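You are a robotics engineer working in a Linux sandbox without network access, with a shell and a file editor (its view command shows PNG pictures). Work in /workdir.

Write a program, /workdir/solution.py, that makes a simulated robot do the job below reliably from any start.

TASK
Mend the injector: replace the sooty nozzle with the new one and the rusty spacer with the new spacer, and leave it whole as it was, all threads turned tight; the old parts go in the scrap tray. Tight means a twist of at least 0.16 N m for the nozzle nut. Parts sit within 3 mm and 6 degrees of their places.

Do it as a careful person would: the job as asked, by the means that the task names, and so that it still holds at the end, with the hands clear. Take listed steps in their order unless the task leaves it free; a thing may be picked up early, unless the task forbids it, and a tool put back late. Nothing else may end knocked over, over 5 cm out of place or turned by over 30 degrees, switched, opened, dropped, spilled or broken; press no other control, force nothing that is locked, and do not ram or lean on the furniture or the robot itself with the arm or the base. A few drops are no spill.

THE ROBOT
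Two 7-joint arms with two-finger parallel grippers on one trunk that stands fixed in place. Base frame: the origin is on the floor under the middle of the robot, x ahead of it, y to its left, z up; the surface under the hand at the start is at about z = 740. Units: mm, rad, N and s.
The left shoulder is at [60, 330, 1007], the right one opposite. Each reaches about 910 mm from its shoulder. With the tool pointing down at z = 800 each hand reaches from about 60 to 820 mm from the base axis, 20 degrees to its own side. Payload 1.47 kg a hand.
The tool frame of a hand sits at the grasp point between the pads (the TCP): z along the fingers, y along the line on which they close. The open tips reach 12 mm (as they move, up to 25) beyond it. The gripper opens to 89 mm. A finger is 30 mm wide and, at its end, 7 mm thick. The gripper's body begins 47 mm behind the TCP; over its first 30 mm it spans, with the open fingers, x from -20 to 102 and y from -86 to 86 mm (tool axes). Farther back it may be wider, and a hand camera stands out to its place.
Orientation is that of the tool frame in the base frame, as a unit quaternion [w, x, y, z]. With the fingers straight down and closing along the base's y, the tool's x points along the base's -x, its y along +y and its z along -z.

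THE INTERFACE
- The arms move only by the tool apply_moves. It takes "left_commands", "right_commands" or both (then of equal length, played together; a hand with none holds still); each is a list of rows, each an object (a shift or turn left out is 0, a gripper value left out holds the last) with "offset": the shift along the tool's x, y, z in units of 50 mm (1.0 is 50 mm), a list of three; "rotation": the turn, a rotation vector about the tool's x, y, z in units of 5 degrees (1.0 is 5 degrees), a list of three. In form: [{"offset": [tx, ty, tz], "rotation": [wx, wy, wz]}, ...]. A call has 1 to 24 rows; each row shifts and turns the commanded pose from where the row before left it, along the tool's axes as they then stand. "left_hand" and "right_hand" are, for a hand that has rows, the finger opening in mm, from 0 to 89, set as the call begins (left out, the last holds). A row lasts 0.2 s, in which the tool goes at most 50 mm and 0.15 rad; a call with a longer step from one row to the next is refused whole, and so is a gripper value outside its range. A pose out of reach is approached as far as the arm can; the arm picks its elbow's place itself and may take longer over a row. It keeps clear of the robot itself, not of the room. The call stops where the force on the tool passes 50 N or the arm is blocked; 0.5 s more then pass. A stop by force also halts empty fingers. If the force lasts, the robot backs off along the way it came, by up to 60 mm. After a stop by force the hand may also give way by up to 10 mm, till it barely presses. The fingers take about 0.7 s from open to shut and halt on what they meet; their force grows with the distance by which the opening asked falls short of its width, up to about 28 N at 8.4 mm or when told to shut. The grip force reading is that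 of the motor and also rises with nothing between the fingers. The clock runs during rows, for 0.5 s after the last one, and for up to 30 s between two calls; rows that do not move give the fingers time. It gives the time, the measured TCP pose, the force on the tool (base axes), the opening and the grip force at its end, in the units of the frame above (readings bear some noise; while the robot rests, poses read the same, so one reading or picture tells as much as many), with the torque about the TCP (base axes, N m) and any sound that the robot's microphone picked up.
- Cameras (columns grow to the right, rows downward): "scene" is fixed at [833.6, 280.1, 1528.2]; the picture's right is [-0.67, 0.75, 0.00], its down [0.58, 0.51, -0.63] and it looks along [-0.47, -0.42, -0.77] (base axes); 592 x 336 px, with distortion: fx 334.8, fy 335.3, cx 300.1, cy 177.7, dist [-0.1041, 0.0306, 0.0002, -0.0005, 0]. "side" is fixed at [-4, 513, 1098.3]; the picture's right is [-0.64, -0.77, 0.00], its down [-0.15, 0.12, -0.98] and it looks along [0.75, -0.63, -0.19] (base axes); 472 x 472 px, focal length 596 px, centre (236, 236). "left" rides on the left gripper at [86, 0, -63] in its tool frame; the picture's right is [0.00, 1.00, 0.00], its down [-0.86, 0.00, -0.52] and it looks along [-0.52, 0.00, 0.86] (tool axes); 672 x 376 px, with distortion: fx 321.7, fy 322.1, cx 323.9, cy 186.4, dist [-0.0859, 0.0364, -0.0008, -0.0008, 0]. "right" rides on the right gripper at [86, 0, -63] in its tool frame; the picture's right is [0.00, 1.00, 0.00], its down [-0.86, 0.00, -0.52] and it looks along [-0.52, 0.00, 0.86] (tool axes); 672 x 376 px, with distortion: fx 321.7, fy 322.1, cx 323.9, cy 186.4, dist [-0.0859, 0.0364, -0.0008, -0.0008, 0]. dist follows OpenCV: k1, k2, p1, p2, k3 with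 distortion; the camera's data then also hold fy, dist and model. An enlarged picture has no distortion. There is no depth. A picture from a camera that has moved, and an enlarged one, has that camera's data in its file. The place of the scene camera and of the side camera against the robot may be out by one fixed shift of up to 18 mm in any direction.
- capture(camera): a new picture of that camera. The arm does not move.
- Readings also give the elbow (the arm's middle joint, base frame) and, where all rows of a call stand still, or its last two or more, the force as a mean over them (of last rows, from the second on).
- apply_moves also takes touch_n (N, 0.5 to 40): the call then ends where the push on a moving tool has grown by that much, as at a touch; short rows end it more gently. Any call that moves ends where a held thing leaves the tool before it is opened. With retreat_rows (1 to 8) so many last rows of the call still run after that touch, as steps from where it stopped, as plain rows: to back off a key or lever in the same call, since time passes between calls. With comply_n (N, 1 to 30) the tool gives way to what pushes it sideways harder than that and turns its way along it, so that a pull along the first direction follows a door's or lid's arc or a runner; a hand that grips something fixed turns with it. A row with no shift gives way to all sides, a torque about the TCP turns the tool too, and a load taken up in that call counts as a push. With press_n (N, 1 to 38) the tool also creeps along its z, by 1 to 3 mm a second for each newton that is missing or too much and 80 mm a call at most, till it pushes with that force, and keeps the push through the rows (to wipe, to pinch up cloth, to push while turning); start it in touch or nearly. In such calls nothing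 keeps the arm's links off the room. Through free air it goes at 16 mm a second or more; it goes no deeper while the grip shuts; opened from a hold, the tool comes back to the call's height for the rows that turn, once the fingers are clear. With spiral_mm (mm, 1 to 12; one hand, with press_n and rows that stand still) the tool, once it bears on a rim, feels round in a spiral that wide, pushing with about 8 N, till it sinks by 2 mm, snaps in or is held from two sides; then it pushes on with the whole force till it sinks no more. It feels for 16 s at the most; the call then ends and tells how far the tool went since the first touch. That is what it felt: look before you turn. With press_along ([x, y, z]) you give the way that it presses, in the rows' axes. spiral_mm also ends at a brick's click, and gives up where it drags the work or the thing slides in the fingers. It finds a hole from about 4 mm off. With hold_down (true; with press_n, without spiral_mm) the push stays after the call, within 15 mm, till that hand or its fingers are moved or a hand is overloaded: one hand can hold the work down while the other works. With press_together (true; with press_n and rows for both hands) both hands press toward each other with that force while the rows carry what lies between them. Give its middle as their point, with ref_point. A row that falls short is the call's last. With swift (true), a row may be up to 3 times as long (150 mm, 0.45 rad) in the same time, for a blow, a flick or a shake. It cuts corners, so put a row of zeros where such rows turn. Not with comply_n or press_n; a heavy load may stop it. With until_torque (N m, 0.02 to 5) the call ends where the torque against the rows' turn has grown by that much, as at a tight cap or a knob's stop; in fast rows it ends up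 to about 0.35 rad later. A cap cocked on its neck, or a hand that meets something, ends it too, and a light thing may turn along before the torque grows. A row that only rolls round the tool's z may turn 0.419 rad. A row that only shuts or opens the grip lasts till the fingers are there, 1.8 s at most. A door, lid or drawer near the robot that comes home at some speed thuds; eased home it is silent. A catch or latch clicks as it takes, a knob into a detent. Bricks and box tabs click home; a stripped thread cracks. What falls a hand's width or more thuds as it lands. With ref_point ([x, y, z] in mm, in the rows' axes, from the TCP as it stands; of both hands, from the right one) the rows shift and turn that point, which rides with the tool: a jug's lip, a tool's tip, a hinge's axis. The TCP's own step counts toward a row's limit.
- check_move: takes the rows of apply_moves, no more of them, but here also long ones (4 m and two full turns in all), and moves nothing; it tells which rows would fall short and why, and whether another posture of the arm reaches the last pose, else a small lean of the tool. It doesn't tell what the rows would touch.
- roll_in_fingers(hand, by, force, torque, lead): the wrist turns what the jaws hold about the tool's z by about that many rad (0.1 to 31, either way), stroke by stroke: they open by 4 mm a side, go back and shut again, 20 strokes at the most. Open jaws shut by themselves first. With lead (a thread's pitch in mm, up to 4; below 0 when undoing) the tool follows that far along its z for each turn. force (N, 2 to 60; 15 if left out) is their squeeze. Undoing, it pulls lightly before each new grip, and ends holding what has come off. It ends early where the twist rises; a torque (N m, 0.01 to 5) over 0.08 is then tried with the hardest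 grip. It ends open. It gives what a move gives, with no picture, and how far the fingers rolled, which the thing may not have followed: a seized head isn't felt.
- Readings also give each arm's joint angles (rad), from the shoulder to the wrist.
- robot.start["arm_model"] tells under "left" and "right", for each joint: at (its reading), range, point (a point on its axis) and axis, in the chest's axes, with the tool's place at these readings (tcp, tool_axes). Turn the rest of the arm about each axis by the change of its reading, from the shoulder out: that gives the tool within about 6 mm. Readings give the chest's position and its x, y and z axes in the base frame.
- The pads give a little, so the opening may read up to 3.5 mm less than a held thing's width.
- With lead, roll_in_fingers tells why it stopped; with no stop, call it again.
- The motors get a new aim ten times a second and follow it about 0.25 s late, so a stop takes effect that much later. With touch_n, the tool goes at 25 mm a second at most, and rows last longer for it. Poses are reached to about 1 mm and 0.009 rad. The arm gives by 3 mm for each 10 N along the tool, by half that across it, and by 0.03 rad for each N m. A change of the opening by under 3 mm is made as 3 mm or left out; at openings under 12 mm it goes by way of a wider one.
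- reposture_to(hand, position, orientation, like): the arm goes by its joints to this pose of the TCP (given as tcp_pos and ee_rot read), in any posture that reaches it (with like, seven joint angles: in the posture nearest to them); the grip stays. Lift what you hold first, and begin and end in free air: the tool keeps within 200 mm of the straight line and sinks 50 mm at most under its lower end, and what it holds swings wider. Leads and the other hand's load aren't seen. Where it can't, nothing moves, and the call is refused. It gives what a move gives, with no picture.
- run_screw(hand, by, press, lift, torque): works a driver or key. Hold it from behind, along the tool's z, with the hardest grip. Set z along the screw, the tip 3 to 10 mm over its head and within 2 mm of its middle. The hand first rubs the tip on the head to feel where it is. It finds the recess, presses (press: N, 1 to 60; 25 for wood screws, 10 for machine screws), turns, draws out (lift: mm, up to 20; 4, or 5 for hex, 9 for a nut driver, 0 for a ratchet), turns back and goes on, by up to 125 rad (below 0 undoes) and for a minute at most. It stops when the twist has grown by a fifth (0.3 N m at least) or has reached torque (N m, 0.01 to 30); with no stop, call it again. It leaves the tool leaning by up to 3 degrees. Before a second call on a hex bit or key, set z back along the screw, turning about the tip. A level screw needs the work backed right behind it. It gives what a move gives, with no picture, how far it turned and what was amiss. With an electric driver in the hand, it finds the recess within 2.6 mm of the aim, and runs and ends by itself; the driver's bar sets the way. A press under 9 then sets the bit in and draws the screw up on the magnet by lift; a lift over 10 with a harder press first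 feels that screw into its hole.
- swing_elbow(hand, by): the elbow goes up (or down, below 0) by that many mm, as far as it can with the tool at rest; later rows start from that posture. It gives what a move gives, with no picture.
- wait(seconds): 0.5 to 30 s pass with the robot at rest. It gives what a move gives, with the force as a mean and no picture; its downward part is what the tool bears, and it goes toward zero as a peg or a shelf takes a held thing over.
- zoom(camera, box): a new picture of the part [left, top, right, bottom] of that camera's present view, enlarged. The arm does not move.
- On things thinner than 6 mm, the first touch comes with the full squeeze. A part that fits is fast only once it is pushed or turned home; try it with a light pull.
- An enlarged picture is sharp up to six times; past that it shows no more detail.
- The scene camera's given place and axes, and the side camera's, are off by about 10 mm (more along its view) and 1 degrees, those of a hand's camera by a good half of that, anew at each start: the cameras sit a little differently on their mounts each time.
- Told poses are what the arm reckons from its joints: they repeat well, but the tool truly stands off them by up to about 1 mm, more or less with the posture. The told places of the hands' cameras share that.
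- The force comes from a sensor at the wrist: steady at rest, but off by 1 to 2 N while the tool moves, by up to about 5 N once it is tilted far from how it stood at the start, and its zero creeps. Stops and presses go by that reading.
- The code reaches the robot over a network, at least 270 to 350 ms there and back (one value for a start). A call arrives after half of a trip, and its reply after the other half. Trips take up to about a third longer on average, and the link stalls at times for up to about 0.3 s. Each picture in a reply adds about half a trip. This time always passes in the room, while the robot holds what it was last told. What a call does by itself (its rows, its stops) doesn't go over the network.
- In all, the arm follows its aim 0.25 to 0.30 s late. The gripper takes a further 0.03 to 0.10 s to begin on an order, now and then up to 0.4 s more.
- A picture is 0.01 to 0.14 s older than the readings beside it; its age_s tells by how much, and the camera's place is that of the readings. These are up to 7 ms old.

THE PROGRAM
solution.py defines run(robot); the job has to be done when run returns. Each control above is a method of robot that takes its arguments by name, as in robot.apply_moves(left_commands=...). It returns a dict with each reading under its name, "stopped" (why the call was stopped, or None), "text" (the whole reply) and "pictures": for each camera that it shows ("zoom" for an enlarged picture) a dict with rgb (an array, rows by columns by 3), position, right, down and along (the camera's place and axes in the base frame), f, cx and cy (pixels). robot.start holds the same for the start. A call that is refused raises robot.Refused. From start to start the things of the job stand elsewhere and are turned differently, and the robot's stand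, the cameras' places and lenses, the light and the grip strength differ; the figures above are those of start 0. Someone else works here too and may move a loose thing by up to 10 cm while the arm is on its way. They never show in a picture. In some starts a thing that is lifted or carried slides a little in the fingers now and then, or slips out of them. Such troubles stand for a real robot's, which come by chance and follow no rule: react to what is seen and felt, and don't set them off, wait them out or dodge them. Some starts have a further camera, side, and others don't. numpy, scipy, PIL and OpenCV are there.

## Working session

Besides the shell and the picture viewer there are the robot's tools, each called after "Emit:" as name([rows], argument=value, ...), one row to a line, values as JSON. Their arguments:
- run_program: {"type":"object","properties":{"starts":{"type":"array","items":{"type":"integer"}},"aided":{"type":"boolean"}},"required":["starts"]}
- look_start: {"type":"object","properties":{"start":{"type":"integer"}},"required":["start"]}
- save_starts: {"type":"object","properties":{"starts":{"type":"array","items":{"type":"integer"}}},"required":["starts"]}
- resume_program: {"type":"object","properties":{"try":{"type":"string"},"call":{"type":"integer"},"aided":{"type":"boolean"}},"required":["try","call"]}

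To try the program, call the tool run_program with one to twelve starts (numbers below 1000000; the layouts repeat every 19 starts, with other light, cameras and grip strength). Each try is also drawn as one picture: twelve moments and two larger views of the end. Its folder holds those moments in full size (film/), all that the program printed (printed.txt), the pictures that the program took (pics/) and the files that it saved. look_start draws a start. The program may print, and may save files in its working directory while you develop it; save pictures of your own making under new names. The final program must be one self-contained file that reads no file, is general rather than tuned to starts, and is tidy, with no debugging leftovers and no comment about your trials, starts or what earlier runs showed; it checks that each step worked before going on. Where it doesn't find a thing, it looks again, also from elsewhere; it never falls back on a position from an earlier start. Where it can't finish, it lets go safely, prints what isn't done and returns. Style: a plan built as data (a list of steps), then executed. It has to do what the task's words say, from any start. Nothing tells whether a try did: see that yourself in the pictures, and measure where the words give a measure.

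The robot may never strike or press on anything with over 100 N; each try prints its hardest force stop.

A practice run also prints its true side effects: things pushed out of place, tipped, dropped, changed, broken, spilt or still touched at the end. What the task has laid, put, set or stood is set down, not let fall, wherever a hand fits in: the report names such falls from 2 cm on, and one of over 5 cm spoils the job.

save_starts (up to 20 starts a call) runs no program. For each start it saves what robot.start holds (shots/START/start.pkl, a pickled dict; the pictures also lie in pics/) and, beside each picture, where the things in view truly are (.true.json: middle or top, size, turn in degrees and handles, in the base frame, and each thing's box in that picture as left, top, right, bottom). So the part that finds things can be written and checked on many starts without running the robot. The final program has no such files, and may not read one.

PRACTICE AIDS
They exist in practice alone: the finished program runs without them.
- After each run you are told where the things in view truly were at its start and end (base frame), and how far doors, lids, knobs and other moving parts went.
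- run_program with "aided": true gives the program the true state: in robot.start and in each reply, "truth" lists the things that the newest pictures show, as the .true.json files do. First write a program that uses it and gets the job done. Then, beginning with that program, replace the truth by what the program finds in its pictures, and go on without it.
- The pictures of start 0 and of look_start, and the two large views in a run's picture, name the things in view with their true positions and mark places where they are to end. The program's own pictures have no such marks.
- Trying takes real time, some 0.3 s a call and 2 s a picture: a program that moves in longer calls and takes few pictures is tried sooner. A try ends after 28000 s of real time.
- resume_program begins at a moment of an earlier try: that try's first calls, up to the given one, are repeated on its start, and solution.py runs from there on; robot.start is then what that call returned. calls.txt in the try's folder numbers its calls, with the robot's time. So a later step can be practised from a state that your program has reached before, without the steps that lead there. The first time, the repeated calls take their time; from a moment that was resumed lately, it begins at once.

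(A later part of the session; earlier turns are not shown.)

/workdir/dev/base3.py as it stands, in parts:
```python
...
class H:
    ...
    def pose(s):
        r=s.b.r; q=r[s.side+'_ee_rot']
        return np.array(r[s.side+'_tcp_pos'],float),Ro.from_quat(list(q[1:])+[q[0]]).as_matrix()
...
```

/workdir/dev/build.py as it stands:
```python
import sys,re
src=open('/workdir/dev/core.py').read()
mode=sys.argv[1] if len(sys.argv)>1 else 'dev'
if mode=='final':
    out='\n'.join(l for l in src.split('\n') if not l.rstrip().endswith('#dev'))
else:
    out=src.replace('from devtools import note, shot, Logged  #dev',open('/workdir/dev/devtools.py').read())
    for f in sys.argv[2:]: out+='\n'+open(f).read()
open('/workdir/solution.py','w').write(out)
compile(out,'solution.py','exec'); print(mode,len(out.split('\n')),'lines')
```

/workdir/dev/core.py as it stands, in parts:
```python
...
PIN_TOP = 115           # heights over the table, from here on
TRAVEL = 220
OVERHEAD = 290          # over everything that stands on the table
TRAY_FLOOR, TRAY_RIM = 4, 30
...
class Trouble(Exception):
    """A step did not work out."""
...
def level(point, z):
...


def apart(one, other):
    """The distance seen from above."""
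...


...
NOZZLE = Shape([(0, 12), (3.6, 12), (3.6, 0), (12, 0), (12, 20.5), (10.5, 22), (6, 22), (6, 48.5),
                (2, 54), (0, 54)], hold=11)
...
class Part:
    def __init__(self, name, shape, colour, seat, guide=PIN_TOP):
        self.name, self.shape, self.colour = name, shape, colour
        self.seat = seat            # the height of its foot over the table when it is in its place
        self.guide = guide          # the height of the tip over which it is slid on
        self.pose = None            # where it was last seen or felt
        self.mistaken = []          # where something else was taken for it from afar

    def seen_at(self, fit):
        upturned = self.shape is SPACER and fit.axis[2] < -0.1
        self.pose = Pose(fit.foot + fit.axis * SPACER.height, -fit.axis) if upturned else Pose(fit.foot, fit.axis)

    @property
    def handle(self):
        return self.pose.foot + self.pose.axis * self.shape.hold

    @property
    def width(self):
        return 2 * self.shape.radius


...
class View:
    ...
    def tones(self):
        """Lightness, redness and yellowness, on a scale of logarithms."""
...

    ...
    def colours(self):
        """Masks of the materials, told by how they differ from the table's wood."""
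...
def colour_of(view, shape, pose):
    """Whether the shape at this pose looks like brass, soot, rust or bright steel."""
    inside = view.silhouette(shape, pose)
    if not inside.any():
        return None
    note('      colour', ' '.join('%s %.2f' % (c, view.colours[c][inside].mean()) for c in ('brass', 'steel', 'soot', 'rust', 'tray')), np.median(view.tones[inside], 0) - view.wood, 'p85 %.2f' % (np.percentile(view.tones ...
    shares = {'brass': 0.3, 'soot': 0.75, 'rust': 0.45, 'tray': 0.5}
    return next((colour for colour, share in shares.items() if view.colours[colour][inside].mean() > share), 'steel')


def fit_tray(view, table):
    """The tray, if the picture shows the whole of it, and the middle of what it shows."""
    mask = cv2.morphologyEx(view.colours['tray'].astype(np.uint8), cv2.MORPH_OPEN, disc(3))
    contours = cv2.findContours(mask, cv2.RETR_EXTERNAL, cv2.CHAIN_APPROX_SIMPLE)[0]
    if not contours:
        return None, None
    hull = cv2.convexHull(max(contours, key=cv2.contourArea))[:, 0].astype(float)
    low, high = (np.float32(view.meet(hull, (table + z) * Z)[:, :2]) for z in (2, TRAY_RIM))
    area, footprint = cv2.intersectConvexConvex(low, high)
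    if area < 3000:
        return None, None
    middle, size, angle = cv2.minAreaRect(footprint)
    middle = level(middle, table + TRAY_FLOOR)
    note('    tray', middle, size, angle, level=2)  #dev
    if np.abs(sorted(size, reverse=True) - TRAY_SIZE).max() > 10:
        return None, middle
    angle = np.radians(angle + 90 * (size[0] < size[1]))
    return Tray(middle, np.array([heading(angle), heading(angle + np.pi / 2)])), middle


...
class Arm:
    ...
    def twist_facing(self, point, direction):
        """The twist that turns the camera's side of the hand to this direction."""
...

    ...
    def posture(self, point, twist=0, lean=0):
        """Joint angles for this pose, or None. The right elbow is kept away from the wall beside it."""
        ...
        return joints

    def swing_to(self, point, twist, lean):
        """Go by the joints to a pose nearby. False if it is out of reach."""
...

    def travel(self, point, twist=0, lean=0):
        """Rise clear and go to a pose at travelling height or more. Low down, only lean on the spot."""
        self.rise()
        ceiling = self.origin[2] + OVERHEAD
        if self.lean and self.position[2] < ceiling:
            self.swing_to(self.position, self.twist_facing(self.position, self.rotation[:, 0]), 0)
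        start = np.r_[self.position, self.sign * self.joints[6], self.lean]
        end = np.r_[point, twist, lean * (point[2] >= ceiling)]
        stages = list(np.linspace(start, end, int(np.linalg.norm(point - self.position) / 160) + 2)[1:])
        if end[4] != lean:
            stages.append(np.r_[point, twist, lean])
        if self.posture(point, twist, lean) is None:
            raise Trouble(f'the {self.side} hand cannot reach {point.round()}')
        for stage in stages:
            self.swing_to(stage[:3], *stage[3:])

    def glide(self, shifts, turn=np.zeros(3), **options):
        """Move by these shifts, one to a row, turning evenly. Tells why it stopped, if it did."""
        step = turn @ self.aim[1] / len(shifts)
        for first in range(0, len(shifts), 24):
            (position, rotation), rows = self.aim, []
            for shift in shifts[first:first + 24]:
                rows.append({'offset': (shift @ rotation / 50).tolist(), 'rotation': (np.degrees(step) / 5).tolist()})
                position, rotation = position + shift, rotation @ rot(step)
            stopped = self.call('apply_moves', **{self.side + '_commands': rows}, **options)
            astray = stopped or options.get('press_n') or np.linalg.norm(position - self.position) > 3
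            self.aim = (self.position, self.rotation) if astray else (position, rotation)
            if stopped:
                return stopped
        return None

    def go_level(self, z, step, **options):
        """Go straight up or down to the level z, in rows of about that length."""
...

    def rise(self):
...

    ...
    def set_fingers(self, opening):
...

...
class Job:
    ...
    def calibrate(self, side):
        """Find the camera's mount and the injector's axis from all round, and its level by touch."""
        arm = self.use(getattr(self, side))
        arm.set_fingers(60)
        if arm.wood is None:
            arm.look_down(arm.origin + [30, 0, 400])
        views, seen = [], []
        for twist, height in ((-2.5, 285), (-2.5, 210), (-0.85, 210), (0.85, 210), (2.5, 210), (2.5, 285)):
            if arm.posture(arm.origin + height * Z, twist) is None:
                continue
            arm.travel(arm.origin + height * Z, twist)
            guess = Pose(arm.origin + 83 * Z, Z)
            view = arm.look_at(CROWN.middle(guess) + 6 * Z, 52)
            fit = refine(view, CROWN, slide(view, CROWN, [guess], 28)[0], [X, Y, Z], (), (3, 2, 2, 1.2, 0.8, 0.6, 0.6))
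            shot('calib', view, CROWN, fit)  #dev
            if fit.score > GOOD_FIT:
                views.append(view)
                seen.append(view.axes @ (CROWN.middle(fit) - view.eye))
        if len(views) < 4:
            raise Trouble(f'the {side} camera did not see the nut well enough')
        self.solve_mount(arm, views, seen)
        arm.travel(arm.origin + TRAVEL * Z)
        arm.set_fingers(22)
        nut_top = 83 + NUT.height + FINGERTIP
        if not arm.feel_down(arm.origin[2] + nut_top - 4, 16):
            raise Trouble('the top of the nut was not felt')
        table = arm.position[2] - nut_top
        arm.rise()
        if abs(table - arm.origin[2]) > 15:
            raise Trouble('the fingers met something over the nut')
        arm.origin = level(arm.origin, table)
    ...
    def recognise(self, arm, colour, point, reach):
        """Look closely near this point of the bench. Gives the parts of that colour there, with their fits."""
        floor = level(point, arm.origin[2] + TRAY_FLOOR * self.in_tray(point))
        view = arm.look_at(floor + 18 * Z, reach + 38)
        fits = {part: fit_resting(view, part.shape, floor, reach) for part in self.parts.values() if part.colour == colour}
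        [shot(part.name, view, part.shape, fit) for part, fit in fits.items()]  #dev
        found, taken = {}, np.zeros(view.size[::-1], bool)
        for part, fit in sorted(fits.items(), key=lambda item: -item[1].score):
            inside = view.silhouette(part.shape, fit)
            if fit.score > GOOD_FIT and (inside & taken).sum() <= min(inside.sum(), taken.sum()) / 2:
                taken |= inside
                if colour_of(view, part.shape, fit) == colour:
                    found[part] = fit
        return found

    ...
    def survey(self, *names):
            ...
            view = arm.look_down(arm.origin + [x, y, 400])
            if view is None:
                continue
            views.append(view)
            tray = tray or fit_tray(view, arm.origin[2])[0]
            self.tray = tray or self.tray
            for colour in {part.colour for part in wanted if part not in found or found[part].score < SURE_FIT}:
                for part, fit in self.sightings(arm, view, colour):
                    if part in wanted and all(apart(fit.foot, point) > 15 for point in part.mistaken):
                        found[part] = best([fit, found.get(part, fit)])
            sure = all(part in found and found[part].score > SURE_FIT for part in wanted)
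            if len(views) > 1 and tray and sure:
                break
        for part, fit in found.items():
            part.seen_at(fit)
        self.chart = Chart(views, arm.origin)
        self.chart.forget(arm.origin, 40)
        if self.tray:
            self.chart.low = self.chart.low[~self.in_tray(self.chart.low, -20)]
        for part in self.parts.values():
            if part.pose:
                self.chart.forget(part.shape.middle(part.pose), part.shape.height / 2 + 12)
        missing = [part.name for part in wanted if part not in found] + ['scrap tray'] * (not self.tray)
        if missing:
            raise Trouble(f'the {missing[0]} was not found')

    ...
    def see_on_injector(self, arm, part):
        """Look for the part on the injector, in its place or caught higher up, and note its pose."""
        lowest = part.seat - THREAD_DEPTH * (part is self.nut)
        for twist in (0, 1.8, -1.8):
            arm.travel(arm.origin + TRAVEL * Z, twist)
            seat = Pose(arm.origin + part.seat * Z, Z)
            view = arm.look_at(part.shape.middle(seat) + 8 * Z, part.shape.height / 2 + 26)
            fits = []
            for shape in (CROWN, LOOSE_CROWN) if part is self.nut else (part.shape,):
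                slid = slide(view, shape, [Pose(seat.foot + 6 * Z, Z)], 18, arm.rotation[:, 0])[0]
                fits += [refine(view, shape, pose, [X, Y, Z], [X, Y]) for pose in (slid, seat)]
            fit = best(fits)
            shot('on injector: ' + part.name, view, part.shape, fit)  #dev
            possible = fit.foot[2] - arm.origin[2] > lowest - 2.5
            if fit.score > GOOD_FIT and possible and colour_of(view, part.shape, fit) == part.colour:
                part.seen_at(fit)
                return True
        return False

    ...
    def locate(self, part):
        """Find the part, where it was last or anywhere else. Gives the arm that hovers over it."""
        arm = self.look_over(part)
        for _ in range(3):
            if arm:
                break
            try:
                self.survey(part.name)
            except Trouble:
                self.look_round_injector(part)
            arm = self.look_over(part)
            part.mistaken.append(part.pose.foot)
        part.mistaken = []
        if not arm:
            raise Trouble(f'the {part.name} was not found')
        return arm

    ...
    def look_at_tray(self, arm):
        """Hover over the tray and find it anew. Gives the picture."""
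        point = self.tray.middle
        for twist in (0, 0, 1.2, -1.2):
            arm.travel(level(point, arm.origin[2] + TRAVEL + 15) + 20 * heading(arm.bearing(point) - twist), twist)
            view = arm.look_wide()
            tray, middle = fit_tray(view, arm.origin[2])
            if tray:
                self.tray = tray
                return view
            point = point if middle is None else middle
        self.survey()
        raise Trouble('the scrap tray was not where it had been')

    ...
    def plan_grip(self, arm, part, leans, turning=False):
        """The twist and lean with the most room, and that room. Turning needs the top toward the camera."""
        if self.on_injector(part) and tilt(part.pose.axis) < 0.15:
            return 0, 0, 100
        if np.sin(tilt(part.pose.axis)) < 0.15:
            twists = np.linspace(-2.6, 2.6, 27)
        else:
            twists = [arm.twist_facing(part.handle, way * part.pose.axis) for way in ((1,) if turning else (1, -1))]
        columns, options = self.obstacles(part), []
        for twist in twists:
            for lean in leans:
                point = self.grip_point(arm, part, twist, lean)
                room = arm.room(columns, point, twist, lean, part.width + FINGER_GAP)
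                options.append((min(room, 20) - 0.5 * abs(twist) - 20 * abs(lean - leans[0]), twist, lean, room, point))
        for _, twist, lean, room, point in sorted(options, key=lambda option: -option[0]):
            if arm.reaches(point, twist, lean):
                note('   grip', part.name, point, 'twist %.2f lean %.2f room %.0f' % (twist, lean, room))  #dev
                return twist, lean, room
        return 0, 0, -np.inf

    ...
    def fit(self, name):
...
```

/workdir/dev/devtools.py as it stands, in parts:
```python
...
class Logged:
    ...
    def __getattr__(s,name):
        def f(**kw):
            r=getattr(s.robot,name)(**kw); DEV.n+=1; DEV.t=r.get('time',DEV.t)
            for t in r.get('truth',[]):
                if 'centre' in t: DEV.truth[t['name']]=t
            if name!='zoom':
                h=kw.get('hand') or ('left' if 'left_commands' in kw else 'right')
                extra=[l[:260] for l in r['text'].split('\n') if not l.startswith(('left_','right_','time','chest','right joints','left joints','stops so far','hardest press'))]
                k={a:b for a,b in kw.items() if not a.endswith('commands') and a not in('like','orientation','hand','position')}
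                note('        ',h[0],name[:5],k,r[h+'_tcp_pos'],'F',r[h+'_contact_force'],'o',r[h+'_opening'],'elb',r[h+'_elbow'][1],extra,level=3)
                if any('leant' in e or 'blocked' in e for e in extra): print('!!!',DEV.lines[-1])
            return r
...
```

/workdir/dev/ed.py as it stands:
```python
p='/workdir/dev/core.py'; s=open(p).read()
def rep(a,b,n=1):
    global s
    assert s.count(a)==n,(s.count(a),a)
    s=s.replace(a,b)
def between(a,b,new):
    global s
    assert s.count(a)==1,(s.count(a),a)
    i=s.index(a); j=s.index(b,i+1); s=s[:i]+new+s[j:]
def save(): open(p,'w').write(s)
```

View /workdir/view/a.png

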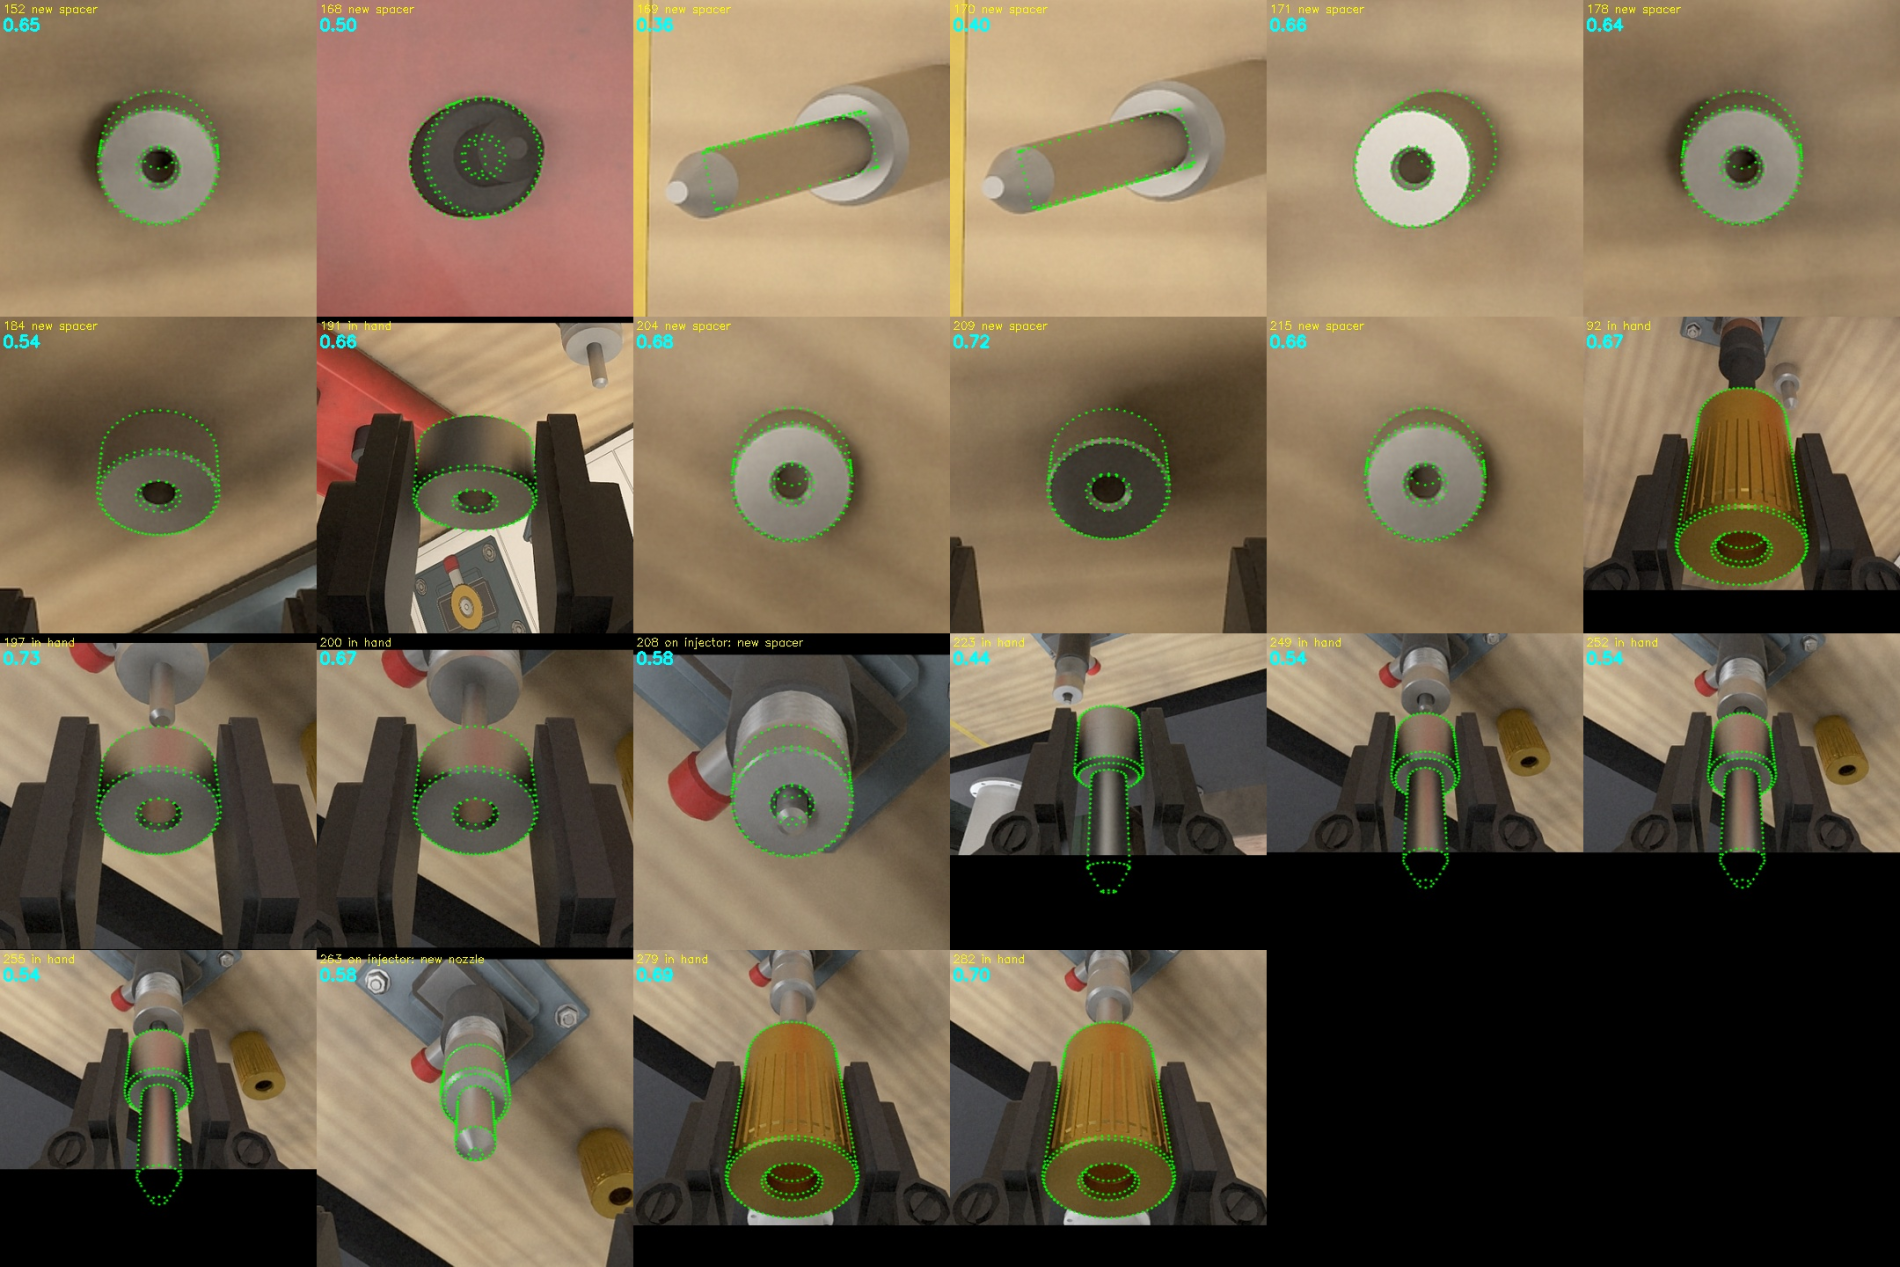

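```bash
cd /workdir && python - <<'EOF'
import sys; sys.path.insert(0,'dev')
from ed import *
rep("TRAVEL = 220\n","LOOKOUT = 210           # for a close view of the injector\nTRAVEL = 262\n")
rep("OVERHEAD = 290 ","OVERHEAD = 290 ")
between("    shares = {'brass'","def fit_tray(",'''    for colour, share in (('brass', 0.3), ('rust', 0.45), ('tray', 0.5)):
        if view.colours[colour][inside].mean() > share:
            return colour
    dull = np.percentile(view.tones[inside][:, 0], 85) < view.wood[0] - 0.55
    return 'soot' if dull and shape is NOZZLE else 'steel'


''')
rep('''                if colour_of(view, part.shape, fit) == colour:
                    found[part] = fit
''','''                unmoved = part.pose and apart(part.shape.middle(fit), part.middle) < 5
                if colour_of(view, part.shape, fit) == colour or unmoved:
                    found[part] = fit
''')
rep('''    @property
    def handle(self):''','''    @property
    def middle(self):
        return self.shape.middle(self.pose)

    @property
    def handle(self):''')
import ed
ed.s=ed.s.replace("part.shape.middle(part.pose)","part.middle")
rep('''                    if part in wanted and all(apart(fit.foot, point) > 15 for point in part.mistaken):
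''','''                    others = [other.middle for other in self.parts.values() if other.pose and other not in wanted]
                    if part in wanted and all(apart(part.shape.middle(fit), p) > 20 for p in others + part.mistaken):
''')
rep("part.mistaken.append(part.pose.foot)","part.mistaken.append(part.middle)")
between("    def travel(self","    def glide(",'''    def travel(self, point, twist=0, lean=0):
        """Go to a pose by way of travelling height. Lower than overhead, the hand leans only on the spot."""
        if self.posture(point, twist, lean) is None:
            raise Trouble(f'the {self.side} hand cannot reach {point.round()}')
        self.rise()
        ceiling = self.origin[2] + OVERHEAD
        if self.lean and self.position[2] < ceiling:
            self.swing_to(self.position, self.twist_facing(self.position, self.rotation[:, 0]), 0)
        over = level(point, max(point[2], self.origin[2] + TRAVEL))
        start = np.r_[self.position, self.sign * self.joints[6], self.lean]
        end = np.r_[over, twist, lean * (over[2] >= ceiling)]
        stages = list(np.linspace(start, end, int(np.linalg.norm(over - self.position) / 160) + 2)[1:])
        if end[4] != lean:
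            stages.append(np.r_[over, twist, lean])
        reached = [self.swing_to(stage[:3], *stage[3:]) for stage in stages]
        if not reached[-1]:
            raise Trouble(f'the {self.side} hand cannot reach {over.round()}')
        if point[2] < over[2]:
            self.go_level(point[2], 12)

''')
rep("((-2.5, 285), (-2.5, 210), (-0.85, 210), (0.85, 210), (2.5, 210), (2.5, 285))","((-2.5, OVERHEAD), (-2.5, LOOKOUT), (-0.85, LOOKOUT), (0.85, LOOKOUT), (2.5, LOOKOUT),\n                              (2.5, OVERHEAD))")
rep('''            arm.travel(arm.origin + TRAVEL * Z, twist)
            seat =''','''            arm.travel(arm.origin + LOOKOUT * Z, twist)
            seat =''')
rep('''        arm.travel(arm.origin + TRAVEL * Z)
        arm.set_fingers(22)''','''        arm.travel(arm.origin + LOOKOUT * Z)
        arm.set_fingers(22)''')
rep("arm.origin[2] + TRAVEL + 15) + 20","arm.origin[2] + TRAVEL) + 20")
rep("options.append((min(room, 20) - 0.5 * abs(twist) - 20 * abs(lean - leans[0]), twist, lean, room, point))",
    "merit = min(room, 20) - 0.5 * abs(twist) - (10 + 20 * abs(lean)) * (lean != leans[0])\n                options.append((merit, twist, lean, room, point))")
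save()
EOF
sed -i "s/if any('leant' in e or 'blocked' in e for e in extra)/if any('leant' in e or 'blocked' in e or 'crack' in e for e in extra)/" dev/devtools.py
python dev/build.py dev
```

```text
dev 1308 lines
```

Emit:
run_program(starts=[0,1,2,3,5,6], aided=true)

```text
start 0: the program ran to its end; ended at 1079 s after 562 calls; force stops 0; side effects: none; picture: runs/014_start0/film.png
truly, at the start (base frame, mm): new spacer middle [579.0, -68.0, 746.0], turned 162.0 degrees; new nozzle middle [449.0, 122.0, 767.0], turned -9.0 degrees; nozzle nut middle [475.0, -30.0, 849.0], turned -90.0 degrees; sooty nozzle middle [475.0, -30.0, 874.0], turned -90.0 degrees; scrap tray top [505.0, -250.0, 744.0], turned -90.0 degrees; scrap tray middle [505.0, -250.0, 755.0], turned -90.0 degrees
truly, at the end (base frame, mm): new spacer middle [475.0, -30.0, 841.0], turned -123.0 degrees; new nozzle middle [475.0, -30.0, 874.0], turned -22.0 degrees; nozzle nut middle [235.0, -16.0, 63.0], turned -120.0 degrees; sooty nozzle middle [538.0, -249.0, 771.0], turned -132.0 degrees; rusty spacer middle [475.0, -249.0, 750.0], turned -126.0 degrees; scrap tray top [505.0, -250.0, 744.0], turned -90.0 degrees; scrap tray middle [505.0, -250.0, 755.0], turned -90.0 degrees; exhaust rocker middle [399.0, 396.0, 747.0], turned 2.0 degrees; exhaust rocker middle [401.0, 325.0, 747.0], turned -6.0 degrees; spacer spring middle [380.0, 465.0, 750.0], turned -90.0 degrees; shaft pedestal middle [511.0, 331.0, 749.0], turned -96.0 degrees; end collar middle [380.0, 540.0, 744.0], turned -90.0 degrees; exhaust rocker middle [514.0, 416.0, 747.0], turned 7.0 degrees
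fit: the nut slipped out of the fingers
fit: the nut was not found
fit: the nut was not found
fit: the nut was not found
fit: the nut was not found
fit: the nut was not found
Not done: the nut put on; the nut tightened; the scrap tray checked

start 1: the program ran to its end; ended at 1073 s after 427 calls; force stops 0; side effects: none; picture: runs/014_start1/film.png
truly, at the start (base frame, mm): new spacer middle [464.0, -81.0, 746.0], turned -3.0 degrees; new nozzle middle [523.0, 173.0, 767.0], turned 27.0 degrees; nozzle nut middle [575.0, -30.0, 849.0], turned -90.0 degrees; sooty nozzle middle [575.0, -30.0, 874.0], turned -90.0 degrees; scrap tray top [605.0, -250.0, 744.0], turned -90.0 degrees; scrap tray middle [605.0, -250.0, 755.0], turned -90.0 degrees
truly, at the end (base frame, mm): new spacer middle [575.0, -30.0, 841.0], turned -47.0 degrees; new nozzle middle [575.0, -30.0, 874.0], turned 11.0 degrees; nozzle nut middle [575.0, -30.0, 849.0], turned -111.0 degrees; sooty nozzle middle [637.0, -250.0, 771.0], turned -123.0 degrees; rusty spacer middle [574.0, -249.0, 750.0], turned 37.0 degrees; scrap tray top [605.0, -250.0, 744.0], turned -90.0 degrees; scrap tray middle [605.0, -250.0, 755.0], turned -90.0 degrees; exhaust rocker middle [499.0, 396.0, 747.0], turned 2.0 degrees; exhaust rocker middle [501.0, 325.0, 747.0], turned -6.0 degrees; spacer spring middle [480.0, 465.0, 750.0], turned -90.0 degrees
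scrap: the rusty spacer slipped out of the fingers
scrap: the rusty spacer slipped out of the fingers
scrap: the rusty spacer had to be brought nearer first
The injector is mended and the old parts are in the scrap tray.

start 2: the program ran to its end; ended at 965 s after 375 calls; force stops 0; side effects: none; picture: runs/014_start2/film.png
truly, at the start (base frame, mm): new spacer middle [533.0, 142.0, 746.0], turned 90.0 degrees; new nozzle middle [296.0, 152.0, 767.0], turned 21.0 degrees; nozzle nut middle [425.0, -30.0, 849.0], turned -90.0 degrees; sooty nozzle middle [425.0, -30.0, 874.0], turned -90.0 degrees; scrap tray top [455.0, -250.0, 744.0], turned -90.0 degrees; scrap tray middle [455.0, -250.0, 755.0], turned -90.0 degrees; exhaust rocker middle [351.0, 325.0, 747.0], turned -6.0 degrees; shaft pedestal middle [461.0, 331.0, 749.0], turned -96.0 degrees
truly, at the end (base frame, mm): new spacer middle [425.0, -30.0, 841.0], turned 81.0 degrees; new nozzle middle [425.0, -30.0, 874.0], turned -27.0 degrees; nozzle nut middle [425.0, -30.0, 849.0], turned -87.0 degrees; sooty nozzle middle [487.0, -251.0, 771.0], turned -130.0 degrees; rusty spacer middle [425.0, -251.0, 750.0], turned -131.0 degrees; scrap tray top [455.0, -250.0, 744.0], turned -90.0 degrees; scrap tray middle [455.0, -250.0, 755.0], turned -90.0 degrees; exhaust rocker middle [349.0, 396.0, 747.0], turned 2.0 degrees; exhaust rocker middle [351.0, 325.0, 747.0], turned -6.0 degrees; spacer spring middle [330.0, 465.0, 750.0], turned -90.0 degrees; shaft pedestal middle [461.0, 331.0, 749.0], turned -96.0 degrees; exhaust rocker middle [464.0, 416.0, 747.0], turned 7.0 degrees; end collar middle [330.0, 540.0, 744.0], turned -90.0 degrees
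fit: the new spacer slipped out of the fingers
tighten_nut: the nut came tight too high up
tighten_nut: the nut came tight too high up
The injector is mended and the old parts are in the scrap tray.

start 3: the program ran to its end; ended at 936 s after 367 calls; force stops 0; side effects: none; picture: runs/014_start3/film.png
truly, at the start (base frame, mm): new spacer middle [468.0, 62.0, 746.0], turned 132.0 degrees; new nozzle middle [461.0, 220.0, 767.0], turned -17.0 degrees; nozzle nut middle [375.0, -30.0, 849.0], turned -90.0 degrees; sooty nozzle middle [375.0, -30.0, 874.0], turned -90.0 degrees; scrap tray top [405.0, -250.0, 744.0], turned -90.0 degrees; shaft pedestal middle [411.0, 331.0, 749.0], turned -96.0 degrees; exhaust rocker middle [301.0, 325.0, 747.0], turned -6.0 degrees; scrap tray middle [405.0, -250.0, 755.0], turned -90.0 degrees; shaft nut middle [500.0, 340.0, 747.0], turned 90.0 degrees; exhaust rocker middle [299.0, 396.0, 747.0], turned 2.0 degrees; exhaust rocker middle [414.0, 416.0, 747.0], turned 7.0 degrees; leaflet middle [663.0, -111.0, 873.0], turned -71.0 degrees
truly, at the end (base frame, mm): new spacer middle [375.0, -30.0, 841.0], turned 132.0 degrees; new nozzle middle [375.0, -30.0, 874.0], turned -50.0 degrees; nozzle nut middle [375.0, -30.0, 849.0], turned 90.0 degrees; sooty nozzle middle [437.0, -250.0, 771.0], turned -133.0 degrees; rusty spacer middle [374.0, -250.0, 750.0], turned -134.0 degrees; scrap tray top [405.0, -250.0, 744.0], turned -90.0 degrees; exhaust rocker middle [301.0, 325.0, 747.0], turned -6.0 degrees; exhaust rocker middle [299.0, 396.0, 747.0], turned 2.0 degrees; scrap tray middle [405.0, -250.0, 755.0], turned -90.0 degrees; spacer spring middle [280.0, 465.0, 750.0], turned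 -90.0 degrees; shaft pedestal middle [411.0, 331.0, 749.0], turned -96.0 degrees; exhaust rocker middle [414.0, 416.0, 747.0], turned 7.0 degrees; leaflet middle [663.0, -111.0, 873.0], turned -71.0 degrees; end collar middle [280.0, 540.0, 744.0], turned -90.0 degrees; shaft nut middle [500.0, 340.0, 747.0], turned 90.0 degrees
The injector is mended and the old parts are in the scrap tray.

start 5: the program ran to its end; ended at 1062 s after 398 calls; force stops 0; side effects: none; picture: runs/014_start5/film.png
truly, at the start (base frame, mm): new spacer middle [278.0, 187.0, 746.0], turned 136.0 degrees; new nozzle middle [435.0, -102.0, 767.0], turned 63.0 degrees; nozzle nut middle [375.0, -30.0, 849.0], turned -90.0 degrees; sooty nozzle middle [375.0, -30.0, 874.0], turned -90.0 degrees; scrap tray top [405.0, -250.0, 744.0], turned -90.0 degrees; scrap tray middle [405.0, -250.0, 755.0], turned -90.0 degrees; shaft pedestal middle [411.0, 331.0, 749.0], turned -96.0 degrees; exhaust rocker middle [301.0, 325.0, 747.0], turned -6.0 degrees
truly, at the end (base frame, mm): new spacer middle [375.0, -30.0, 841.0], turned 117.0 degrees; new nozzle middle [375.0, -30.0, 874.0], turned 133.0 degrees; nozzle nut middle [375.0, -30.0, 849.0], turned 88.0 degrees; sooty nozzle middle [437.0, -249.0, 771.0], turned -133.0 degrees; rusty spacer middle [374.0, -248.0, 750.0], turned -134.0 degrees; scrap tray top [405.0, -250.0, 744.0], turned -90.0 degrees; exhaust rocker middle [301.0, 325.0, 747.0], turned -6.0 degrees; exhaust rocker middle [299.0, 396.0, 747.0], turned 2.0 degrees; scrap tray middle [405.0, -250.0, 755.0], turned -90.0 degrees; spacer spring middle [280.0, 465.0, 750.0], turned -90.0 degrees; shaft pedestal middle [411.0, 331.0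, 749.0], turned -96.0 degrees; exhaust rocker middle [414.0, 416.0, 747.0], turned 7.0 degrees; end collar middle [280.0, 540.0, 744.0], turned -90.0 degrees; shaft nut middle [500.0, 340.0, 747.0], turned 90.0 degrees; leaflet middle [648.0, -60.0, 873.0], turned -87.0 degrees
fit: the new spacer would not go down to its seat
tighten_nut: the nut came tight too high up
tighten_nut: the nut came tight too high up
tighten_nut: the nut came tight too high up
tighten_nut: the nut came tight too high up
The injector is mended and the old parts are in the scrap tray.

start 6: the program ran to its end; ended at 882 s after 341 calls; force stops 0; side effects: none; picture: runs/014_start6/film.png
truly, at the start (base frame, mm): new spacer middle [585.0, 135.0, 746.0], turned -66.0 degrees; new nozzle middle [513.0, 51.0, 767.0], turned 90.0 degrees; nozzle nut middle [475.0, -130.0, 849.0], turned -90.0 degrees; sooty nozzle middle [475.0, -130.0, 874.0], turned -90.0 degrees; scrap tray top [505.0, -350.0, 744.0], turned -90.0 degrees; exhaust rocker middle [401.0, 225.0, 747.0], turned -6.0 degrees; shaft pedestal middle [511.0, 231.0, 749.0], turned -96.0 degrees; exhaust rocker middle [399.0, 296.0, 747.0], turned 2.0 degrees; shaft nut middle [600.0, 240.0, 747.0], turned 90.0 degrees; exhaust rocker middle [514.0, 316.0, 747.0], turned 7.0 degrees; spacer spring middle [380.0, 365.0, 750.0], turned -90.0 degrees
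truly, at the end (base frame, mm): new spacer middle [475.0, -130.0, 841.0], turned -93.0 degrees; new nozzle middle [475.0, -130.0, 874.0], turned 74.0 degrees; nozzle nut middle [475.0, -130.0, 849.0], turned -88.0 degrees; sooty nozzle middle [539.0, -352.0, 771.0], turned -116.0 degrees; rusty spacer middle [476.0, -351.0, 750.0], turned -116.0 degrees; scrap tray top [505.0, -350.0, 744.0], turned -90.0 degrees; spacer spring middle [380.0, 365.0, 750.0], turned -90.0 degrees; scrap tray middle [505.0, -350.0, 755.0], turned -90.0 degrees; exhaust rocker middle [399.0, 296.0, 747.0], turned 2.0 degrees; end collar middle [380.0, 440.0, 744.0], turned -90.0 degrees; exhaust rocker middle [401.0, 225.0, 747.0], turned -6.0 degrees; exhaust rocker middle [514.0, 316.0, 747.0], turned 7.0 degrees
The injector is mended and the old parts are in the scrap tray.
```

```bash
cd /workdir && for s in 0 1 2; do echo "== $s"; grep -B9 -A6 "left the tool" runs/014_start$s/dev.txt | cut -c1-330; done
```

```text
== 0
[258 604s]          r apply {'touch_n': 5} [365.4, -115.0, 887.0] F [0.5, 0.2, 0.4] o 48.3 elb -302.9 []
[259 605s]          r apply {'touch_n': 5} [366.3, -114.9, 867.8] F [0.3, 0.0, 0.2] o 48.3 elb -301.9 []
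[260 605s]     fit nut 0.66 [ 364.96 -115.08  765.7 ] [0. 0. 1.] TRUE [364.0, -117.0, 765.0] 0
[260 605s]       colour brass 0.97 steel 0.00 soot 0.00 rust 0.03 tray 0.00 [-0.91  0.14  0.65] p85 -0.78
[261 607s]          r apply {} [364.6, -114.9, 868.0] F [0.5, 0.3, 0.5] o 48.3 elb -301.9 []
[262 611s]          r apply {'touch_n': 4} [364.1, -114.9, 791.7] F [0.3, 0.5, 0.5] o 48.3 elb -299.9 []
[263 613s]          r apply {'touch_n': 3} [364.5, -115.1, 783.6] F [0.2, 0.2, 0.2] o 48.3 elb -299.9 []
[264 615s]          r apply {'right_hand': 0} [364.6, -115.0, 783.8] F [0.0, 0.3, 0.1] o 34.3 elb -299.9 []
[265 617s]          r apply {} [364.6, -115.4, 804.5] F [0.6, 0.7, -1.5] o 34.3 elb -300.0 []
[266 619s]          r apply {} [364.5, -114.8, 1002.7] F [0.5, 0.1, -0.2] o 0.0 elb -308.0 ['heard: thud', 'stopped in row 10 (right hand): the held thing left the tool; the commanded pose is now the measured one']
[267 622s]          r wait {'seconds': 2} [364.5, -114.9, 1002.6] F [0.2, 0.2, 0.0] o 0.0 elb -308.0 ['heard: thud, thud, thud, thud']
[268 624s]          r apply {'right_hand': 60} [364.5, -114.9, 1002.6] F [0.3, 0.0, 0.0] o 59.9 elb -308.0 []
[269 625s]          r repos {} [364.2, -114.7, 1002.3] F [0.6, 0.4, 0.3] o 59.9 elb -304.9 []
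[270 625s]     fit nut 0.04 [ 332.79 -133.99  757.5 ] [-0. -1.  0.] TRUE [235.0, -16.0, 63.0] 90
[271 628s]          r apply {'right_hand': 0} [364.3, -114.7, 1002.3] F [0.5, 0.4, 0.3] o 0.0 elb -304.9 []
[272 629s]          r repos {} [478.8, -177.4, 1041.6] F [0.4, 0.6, 0.4] o 0.0 elb -312.0 []
== 1
[167 471s]          r apply {} [575.6, -29.6, 970.3] F [-0.2, 0.3, -0.2] o 60.0 elb -244.8 []
[168 472s]          r apply {} [575.4, -29.7, 1002.1] F [-0.1, 0.3, -0.2] o 60.0 elb -246.0 []
[169 474s]          r repos {} [575.5, -29.7, 1001.7] F [-0.2, 0.3, -0.2] o 60.0 elb -246.0 []
[170 475s]          r apply {'right_hand': np.float64(38.0)} [574.9, -29.3, 1001.9] F [-0.1, 0.2, -0.1] o 37.9 elb -246.0 []
[171 480s]          r apply {'touch_n': 4} [574.8, -29.5, 884.4] F [-0.3, 0.4, 0.1] o 37.9 elb -238.0 []
[172 482s]          r apply {'touch_n': 4} [574.5, -29.6, 870.0] F [-0.3, 0.1, -0.1] o 37.9 elb -236.0 []
[173 484s]          r apply {'touch_n': 3} [574.3, -29.8, 861.7] F [-0.1, 0.3, -0.2] o 37.9 elb -234.9 []
[174 485s]          r apply {'right_hand': 0} [574.6, -30.2, 861.8] F [0.6, -0.8, 0.0] o 24.0 elb -234.9 []
[175 487s]          r apply {} [574.6, -29.1, 882.1] F [-0.2, 0.2, -0.8] o 24.0 elb -237.9 []
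[176 488s]          r apply {} [574.8, -29.4, 974.6] F [0.1, 0.3, 0.1] o 0.0 elb -247.2 ['heard: thud', 'stopped in row 6 (right hand): the held thing left the tool; the commanded pose is now the measured one']
[177 491s]          r wait {'seconds': 2} [574.6, -29.4, 974.6] F [-0.2, 0.1, -0.2] o 0.0 elb -246.1 []
[178 493s]          r apply {} [574.4, -29.3, 994.5] F [-0.3, 0.2, -0.3] o 0.0 elb -247.2 []
[179 494s]          r apply {} [574.1, -29.7, 1001.5] F [0.0, 0.3, -0.3] o 0.0 elb -247.2 []
[180 496s]          r apply {'right_hand': 60} [574.1, -29.7, 1001.3] F [0.0, 0.3, -0.3] o 60.0 elb -247.2 []
[181 497s]          r repos {} [575.6, -29.9, 1002.0] F [-0.3, 0.2, -0.2] o 60.0 elb -247.2 []
[182 499s]          r apply {} [575.4, -29.7, 950.1] F [-0.3, 0.1, -0.2] o 60.0 elb -245.0 []
--
[216 557s]          l apply {'touch_n': 5} [603.8, 79.7, 884.2] F [-0.5, -0.1, 0.0] o 37.7 elb 252.0 []
[217 561s]          l apply {'touch_n': 5} [603.7, 80.1, 811.2] F [-0.3, 0.2, 0.1] o 37.7 elb 242.9 []
[218 561s]     fit rusty spacer 0.65 [603.78  79.46 746.  ] [0. 0. 1.] TRUE [604.0, 80.0, 746.0] 0
[218 561s]       colour brass 0.00 steel 0.00 soot 0.06 rust 0.90 tray 0.01 [-1.21  0.23  0.02] p85 -0.95
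[219 562s]          l apply {} [603.8, 78.9, 811.6] F [-0.2, 0.0, 0.1] o 37.7 elb 242.1 []
[220 565s]          l apply {'touch_n': 4} [603.8, 79.4, 776.3] F [-0.4, -0.1, -0.1] o 37.7 elb 237.9 []
[221 566s]          l apply {'touch_n': 3} [604.0, 79.4, 768.9] F [-0.2, 0.0, 0.1] o 37.7 elb 235.8 []
[222 568s]          l apply {'left_hand': 0} [604.1, 79.3, 769.1] F [-0.2, -0.2, 0.1] o 23.5 elb 235.8 []
[223 569s]          l apply {} [603.7, 79.4, 790.6] F [-0.4, 0.1, -0.4] o 23.5 elb 240.0 []
[224 571s]          l apply {} [604.5, 78.8, 888.6] F [-0.3, 0.1, 0.2] o 0.0 elb 252.1 ['stopped in row 6 (left hand): the held thing left the tool; the commanded pose is now the measured one']
[225 574s]          r wait {'seconds': 2} [440.4, -299.2, 1129.4] F [-0.1, 0.4, -0.3] o 0.0 elb -326.9 []
[226 576s]          l apply {} [603.9, 79.1, 908.6] F [-0.5, 0.2, 0.2] o 0.0 elb 254.0 []
[227 578s]          l apply {} [604.0, 78.9, 1001.2] F [-0.1, -0.1, -0.3] o 0.0 elb 257.9 []
[228 579s]          l apply {'left_hand': 60} [604.0, 78.9, 1001.3] F [-0.4, 0.0, 0.2] o 60.0 elb 258.1 []
[229 581s]          l repos {} [604.3, 79.0, 1002.2] F [-0.3, -0.2, 0.0] o 60.0 elb 257.8 []
[230 581s]     fit rusty spacer 0.70 [606.14  76.52 746.  ] [0. 0. 1.] TRUE [606.0, 76.0, 746.0] 0
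== 2
[198 506s]          l apply {'touch_n': 5} [533.4, 140.6, 885.0] F [0.1, -0.4, 0.5] o 37.5 elb 290.9 []
[199 509s]          l apply {'touch_n': 5} [533.5, 140.3, 810.8] F [-0.3, -0.5, 0.4] o 37.5 elb 274.9 []
[200 509s]     fit new spacer 0.62 [533.13 140.9  746.5 ] [0. 0. 1.] TRUE [533.0, 142.0, 746.0] 0
[200 509s]     fit new nozzle 0.18 [538.25 139.07 767.5 ] [0. 0. 1.] TRUE [296.0, 152.0, 767.0] 0
[200 509s]       colour brass 0.00 steel 0.64 soot 0.35 rust 0.00 tray 0.00 [-0.51 -0.12 -0.19] p85 -0.22
[201 511s]          l apply {} [532.9, 141.0, 811.2] F [-0.3, -0.4, 0.2] o 37.5 elb 276.1 []
[202 514s]          l apply {'touch_n': 4} [533.0, 140.9, 777.0] F [-0.1, -0.1, 0.0] o 37.5 elb 269.0 []
[203 515s]          l apply {'touch_n': 3} [533.4, 140.6, 769.3] F [-0.1, -0.2, 0.5] o 37.5 elb 268.0 []
[204 517s]          l apply {'left_hand': 0} [533.2, 140.6, 769.0] F [-0.1, -0.2, 0.3] o 24.1 elb 268.0 []
[205 518s]          l apply {} [533.2, 140.7, 789.4] F [-0.8, -0.4, -0.1] o 0.0 elb 272.1 ['stopped in row 5 (left hand): the held thing left the tool; the commanded pose is now the measured one']
[206 521s]          r wait {'seconds': 2} [440.2, -300.6, 1129.9] F [-0.5, -0.3, 0.2] o 59.6 elb -324.9 []
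[207 523s]          l apply {} [533.0, 140.6, 809.6] F [-0.2, -0.1, 0.2] o 0.0 elb 276.0 []
[208 526s]          l apply {} [533.1, 140.2, 1002.8] F [-0.2, -0.3, -0.1] o 0.0 elb 298.8 []
[209 527s]          l apply {'left_hand': 60} [533.2, 140.0, 1002.8] F [-0.1, -0.3, 0.3] o 59.9 elb 298.8 []
[210 528s]          l repos {} [533.7, 140.7, 1002.8] F [-0.3, -0.7, 0.3] o 59.9 elb 298.8 []
[211 528s]     fit new spacer 0.71 [532.61 138.81 746.5 ] [0. 0. 1.] TRUE [532.0, 140.0, 746.0] 0
```

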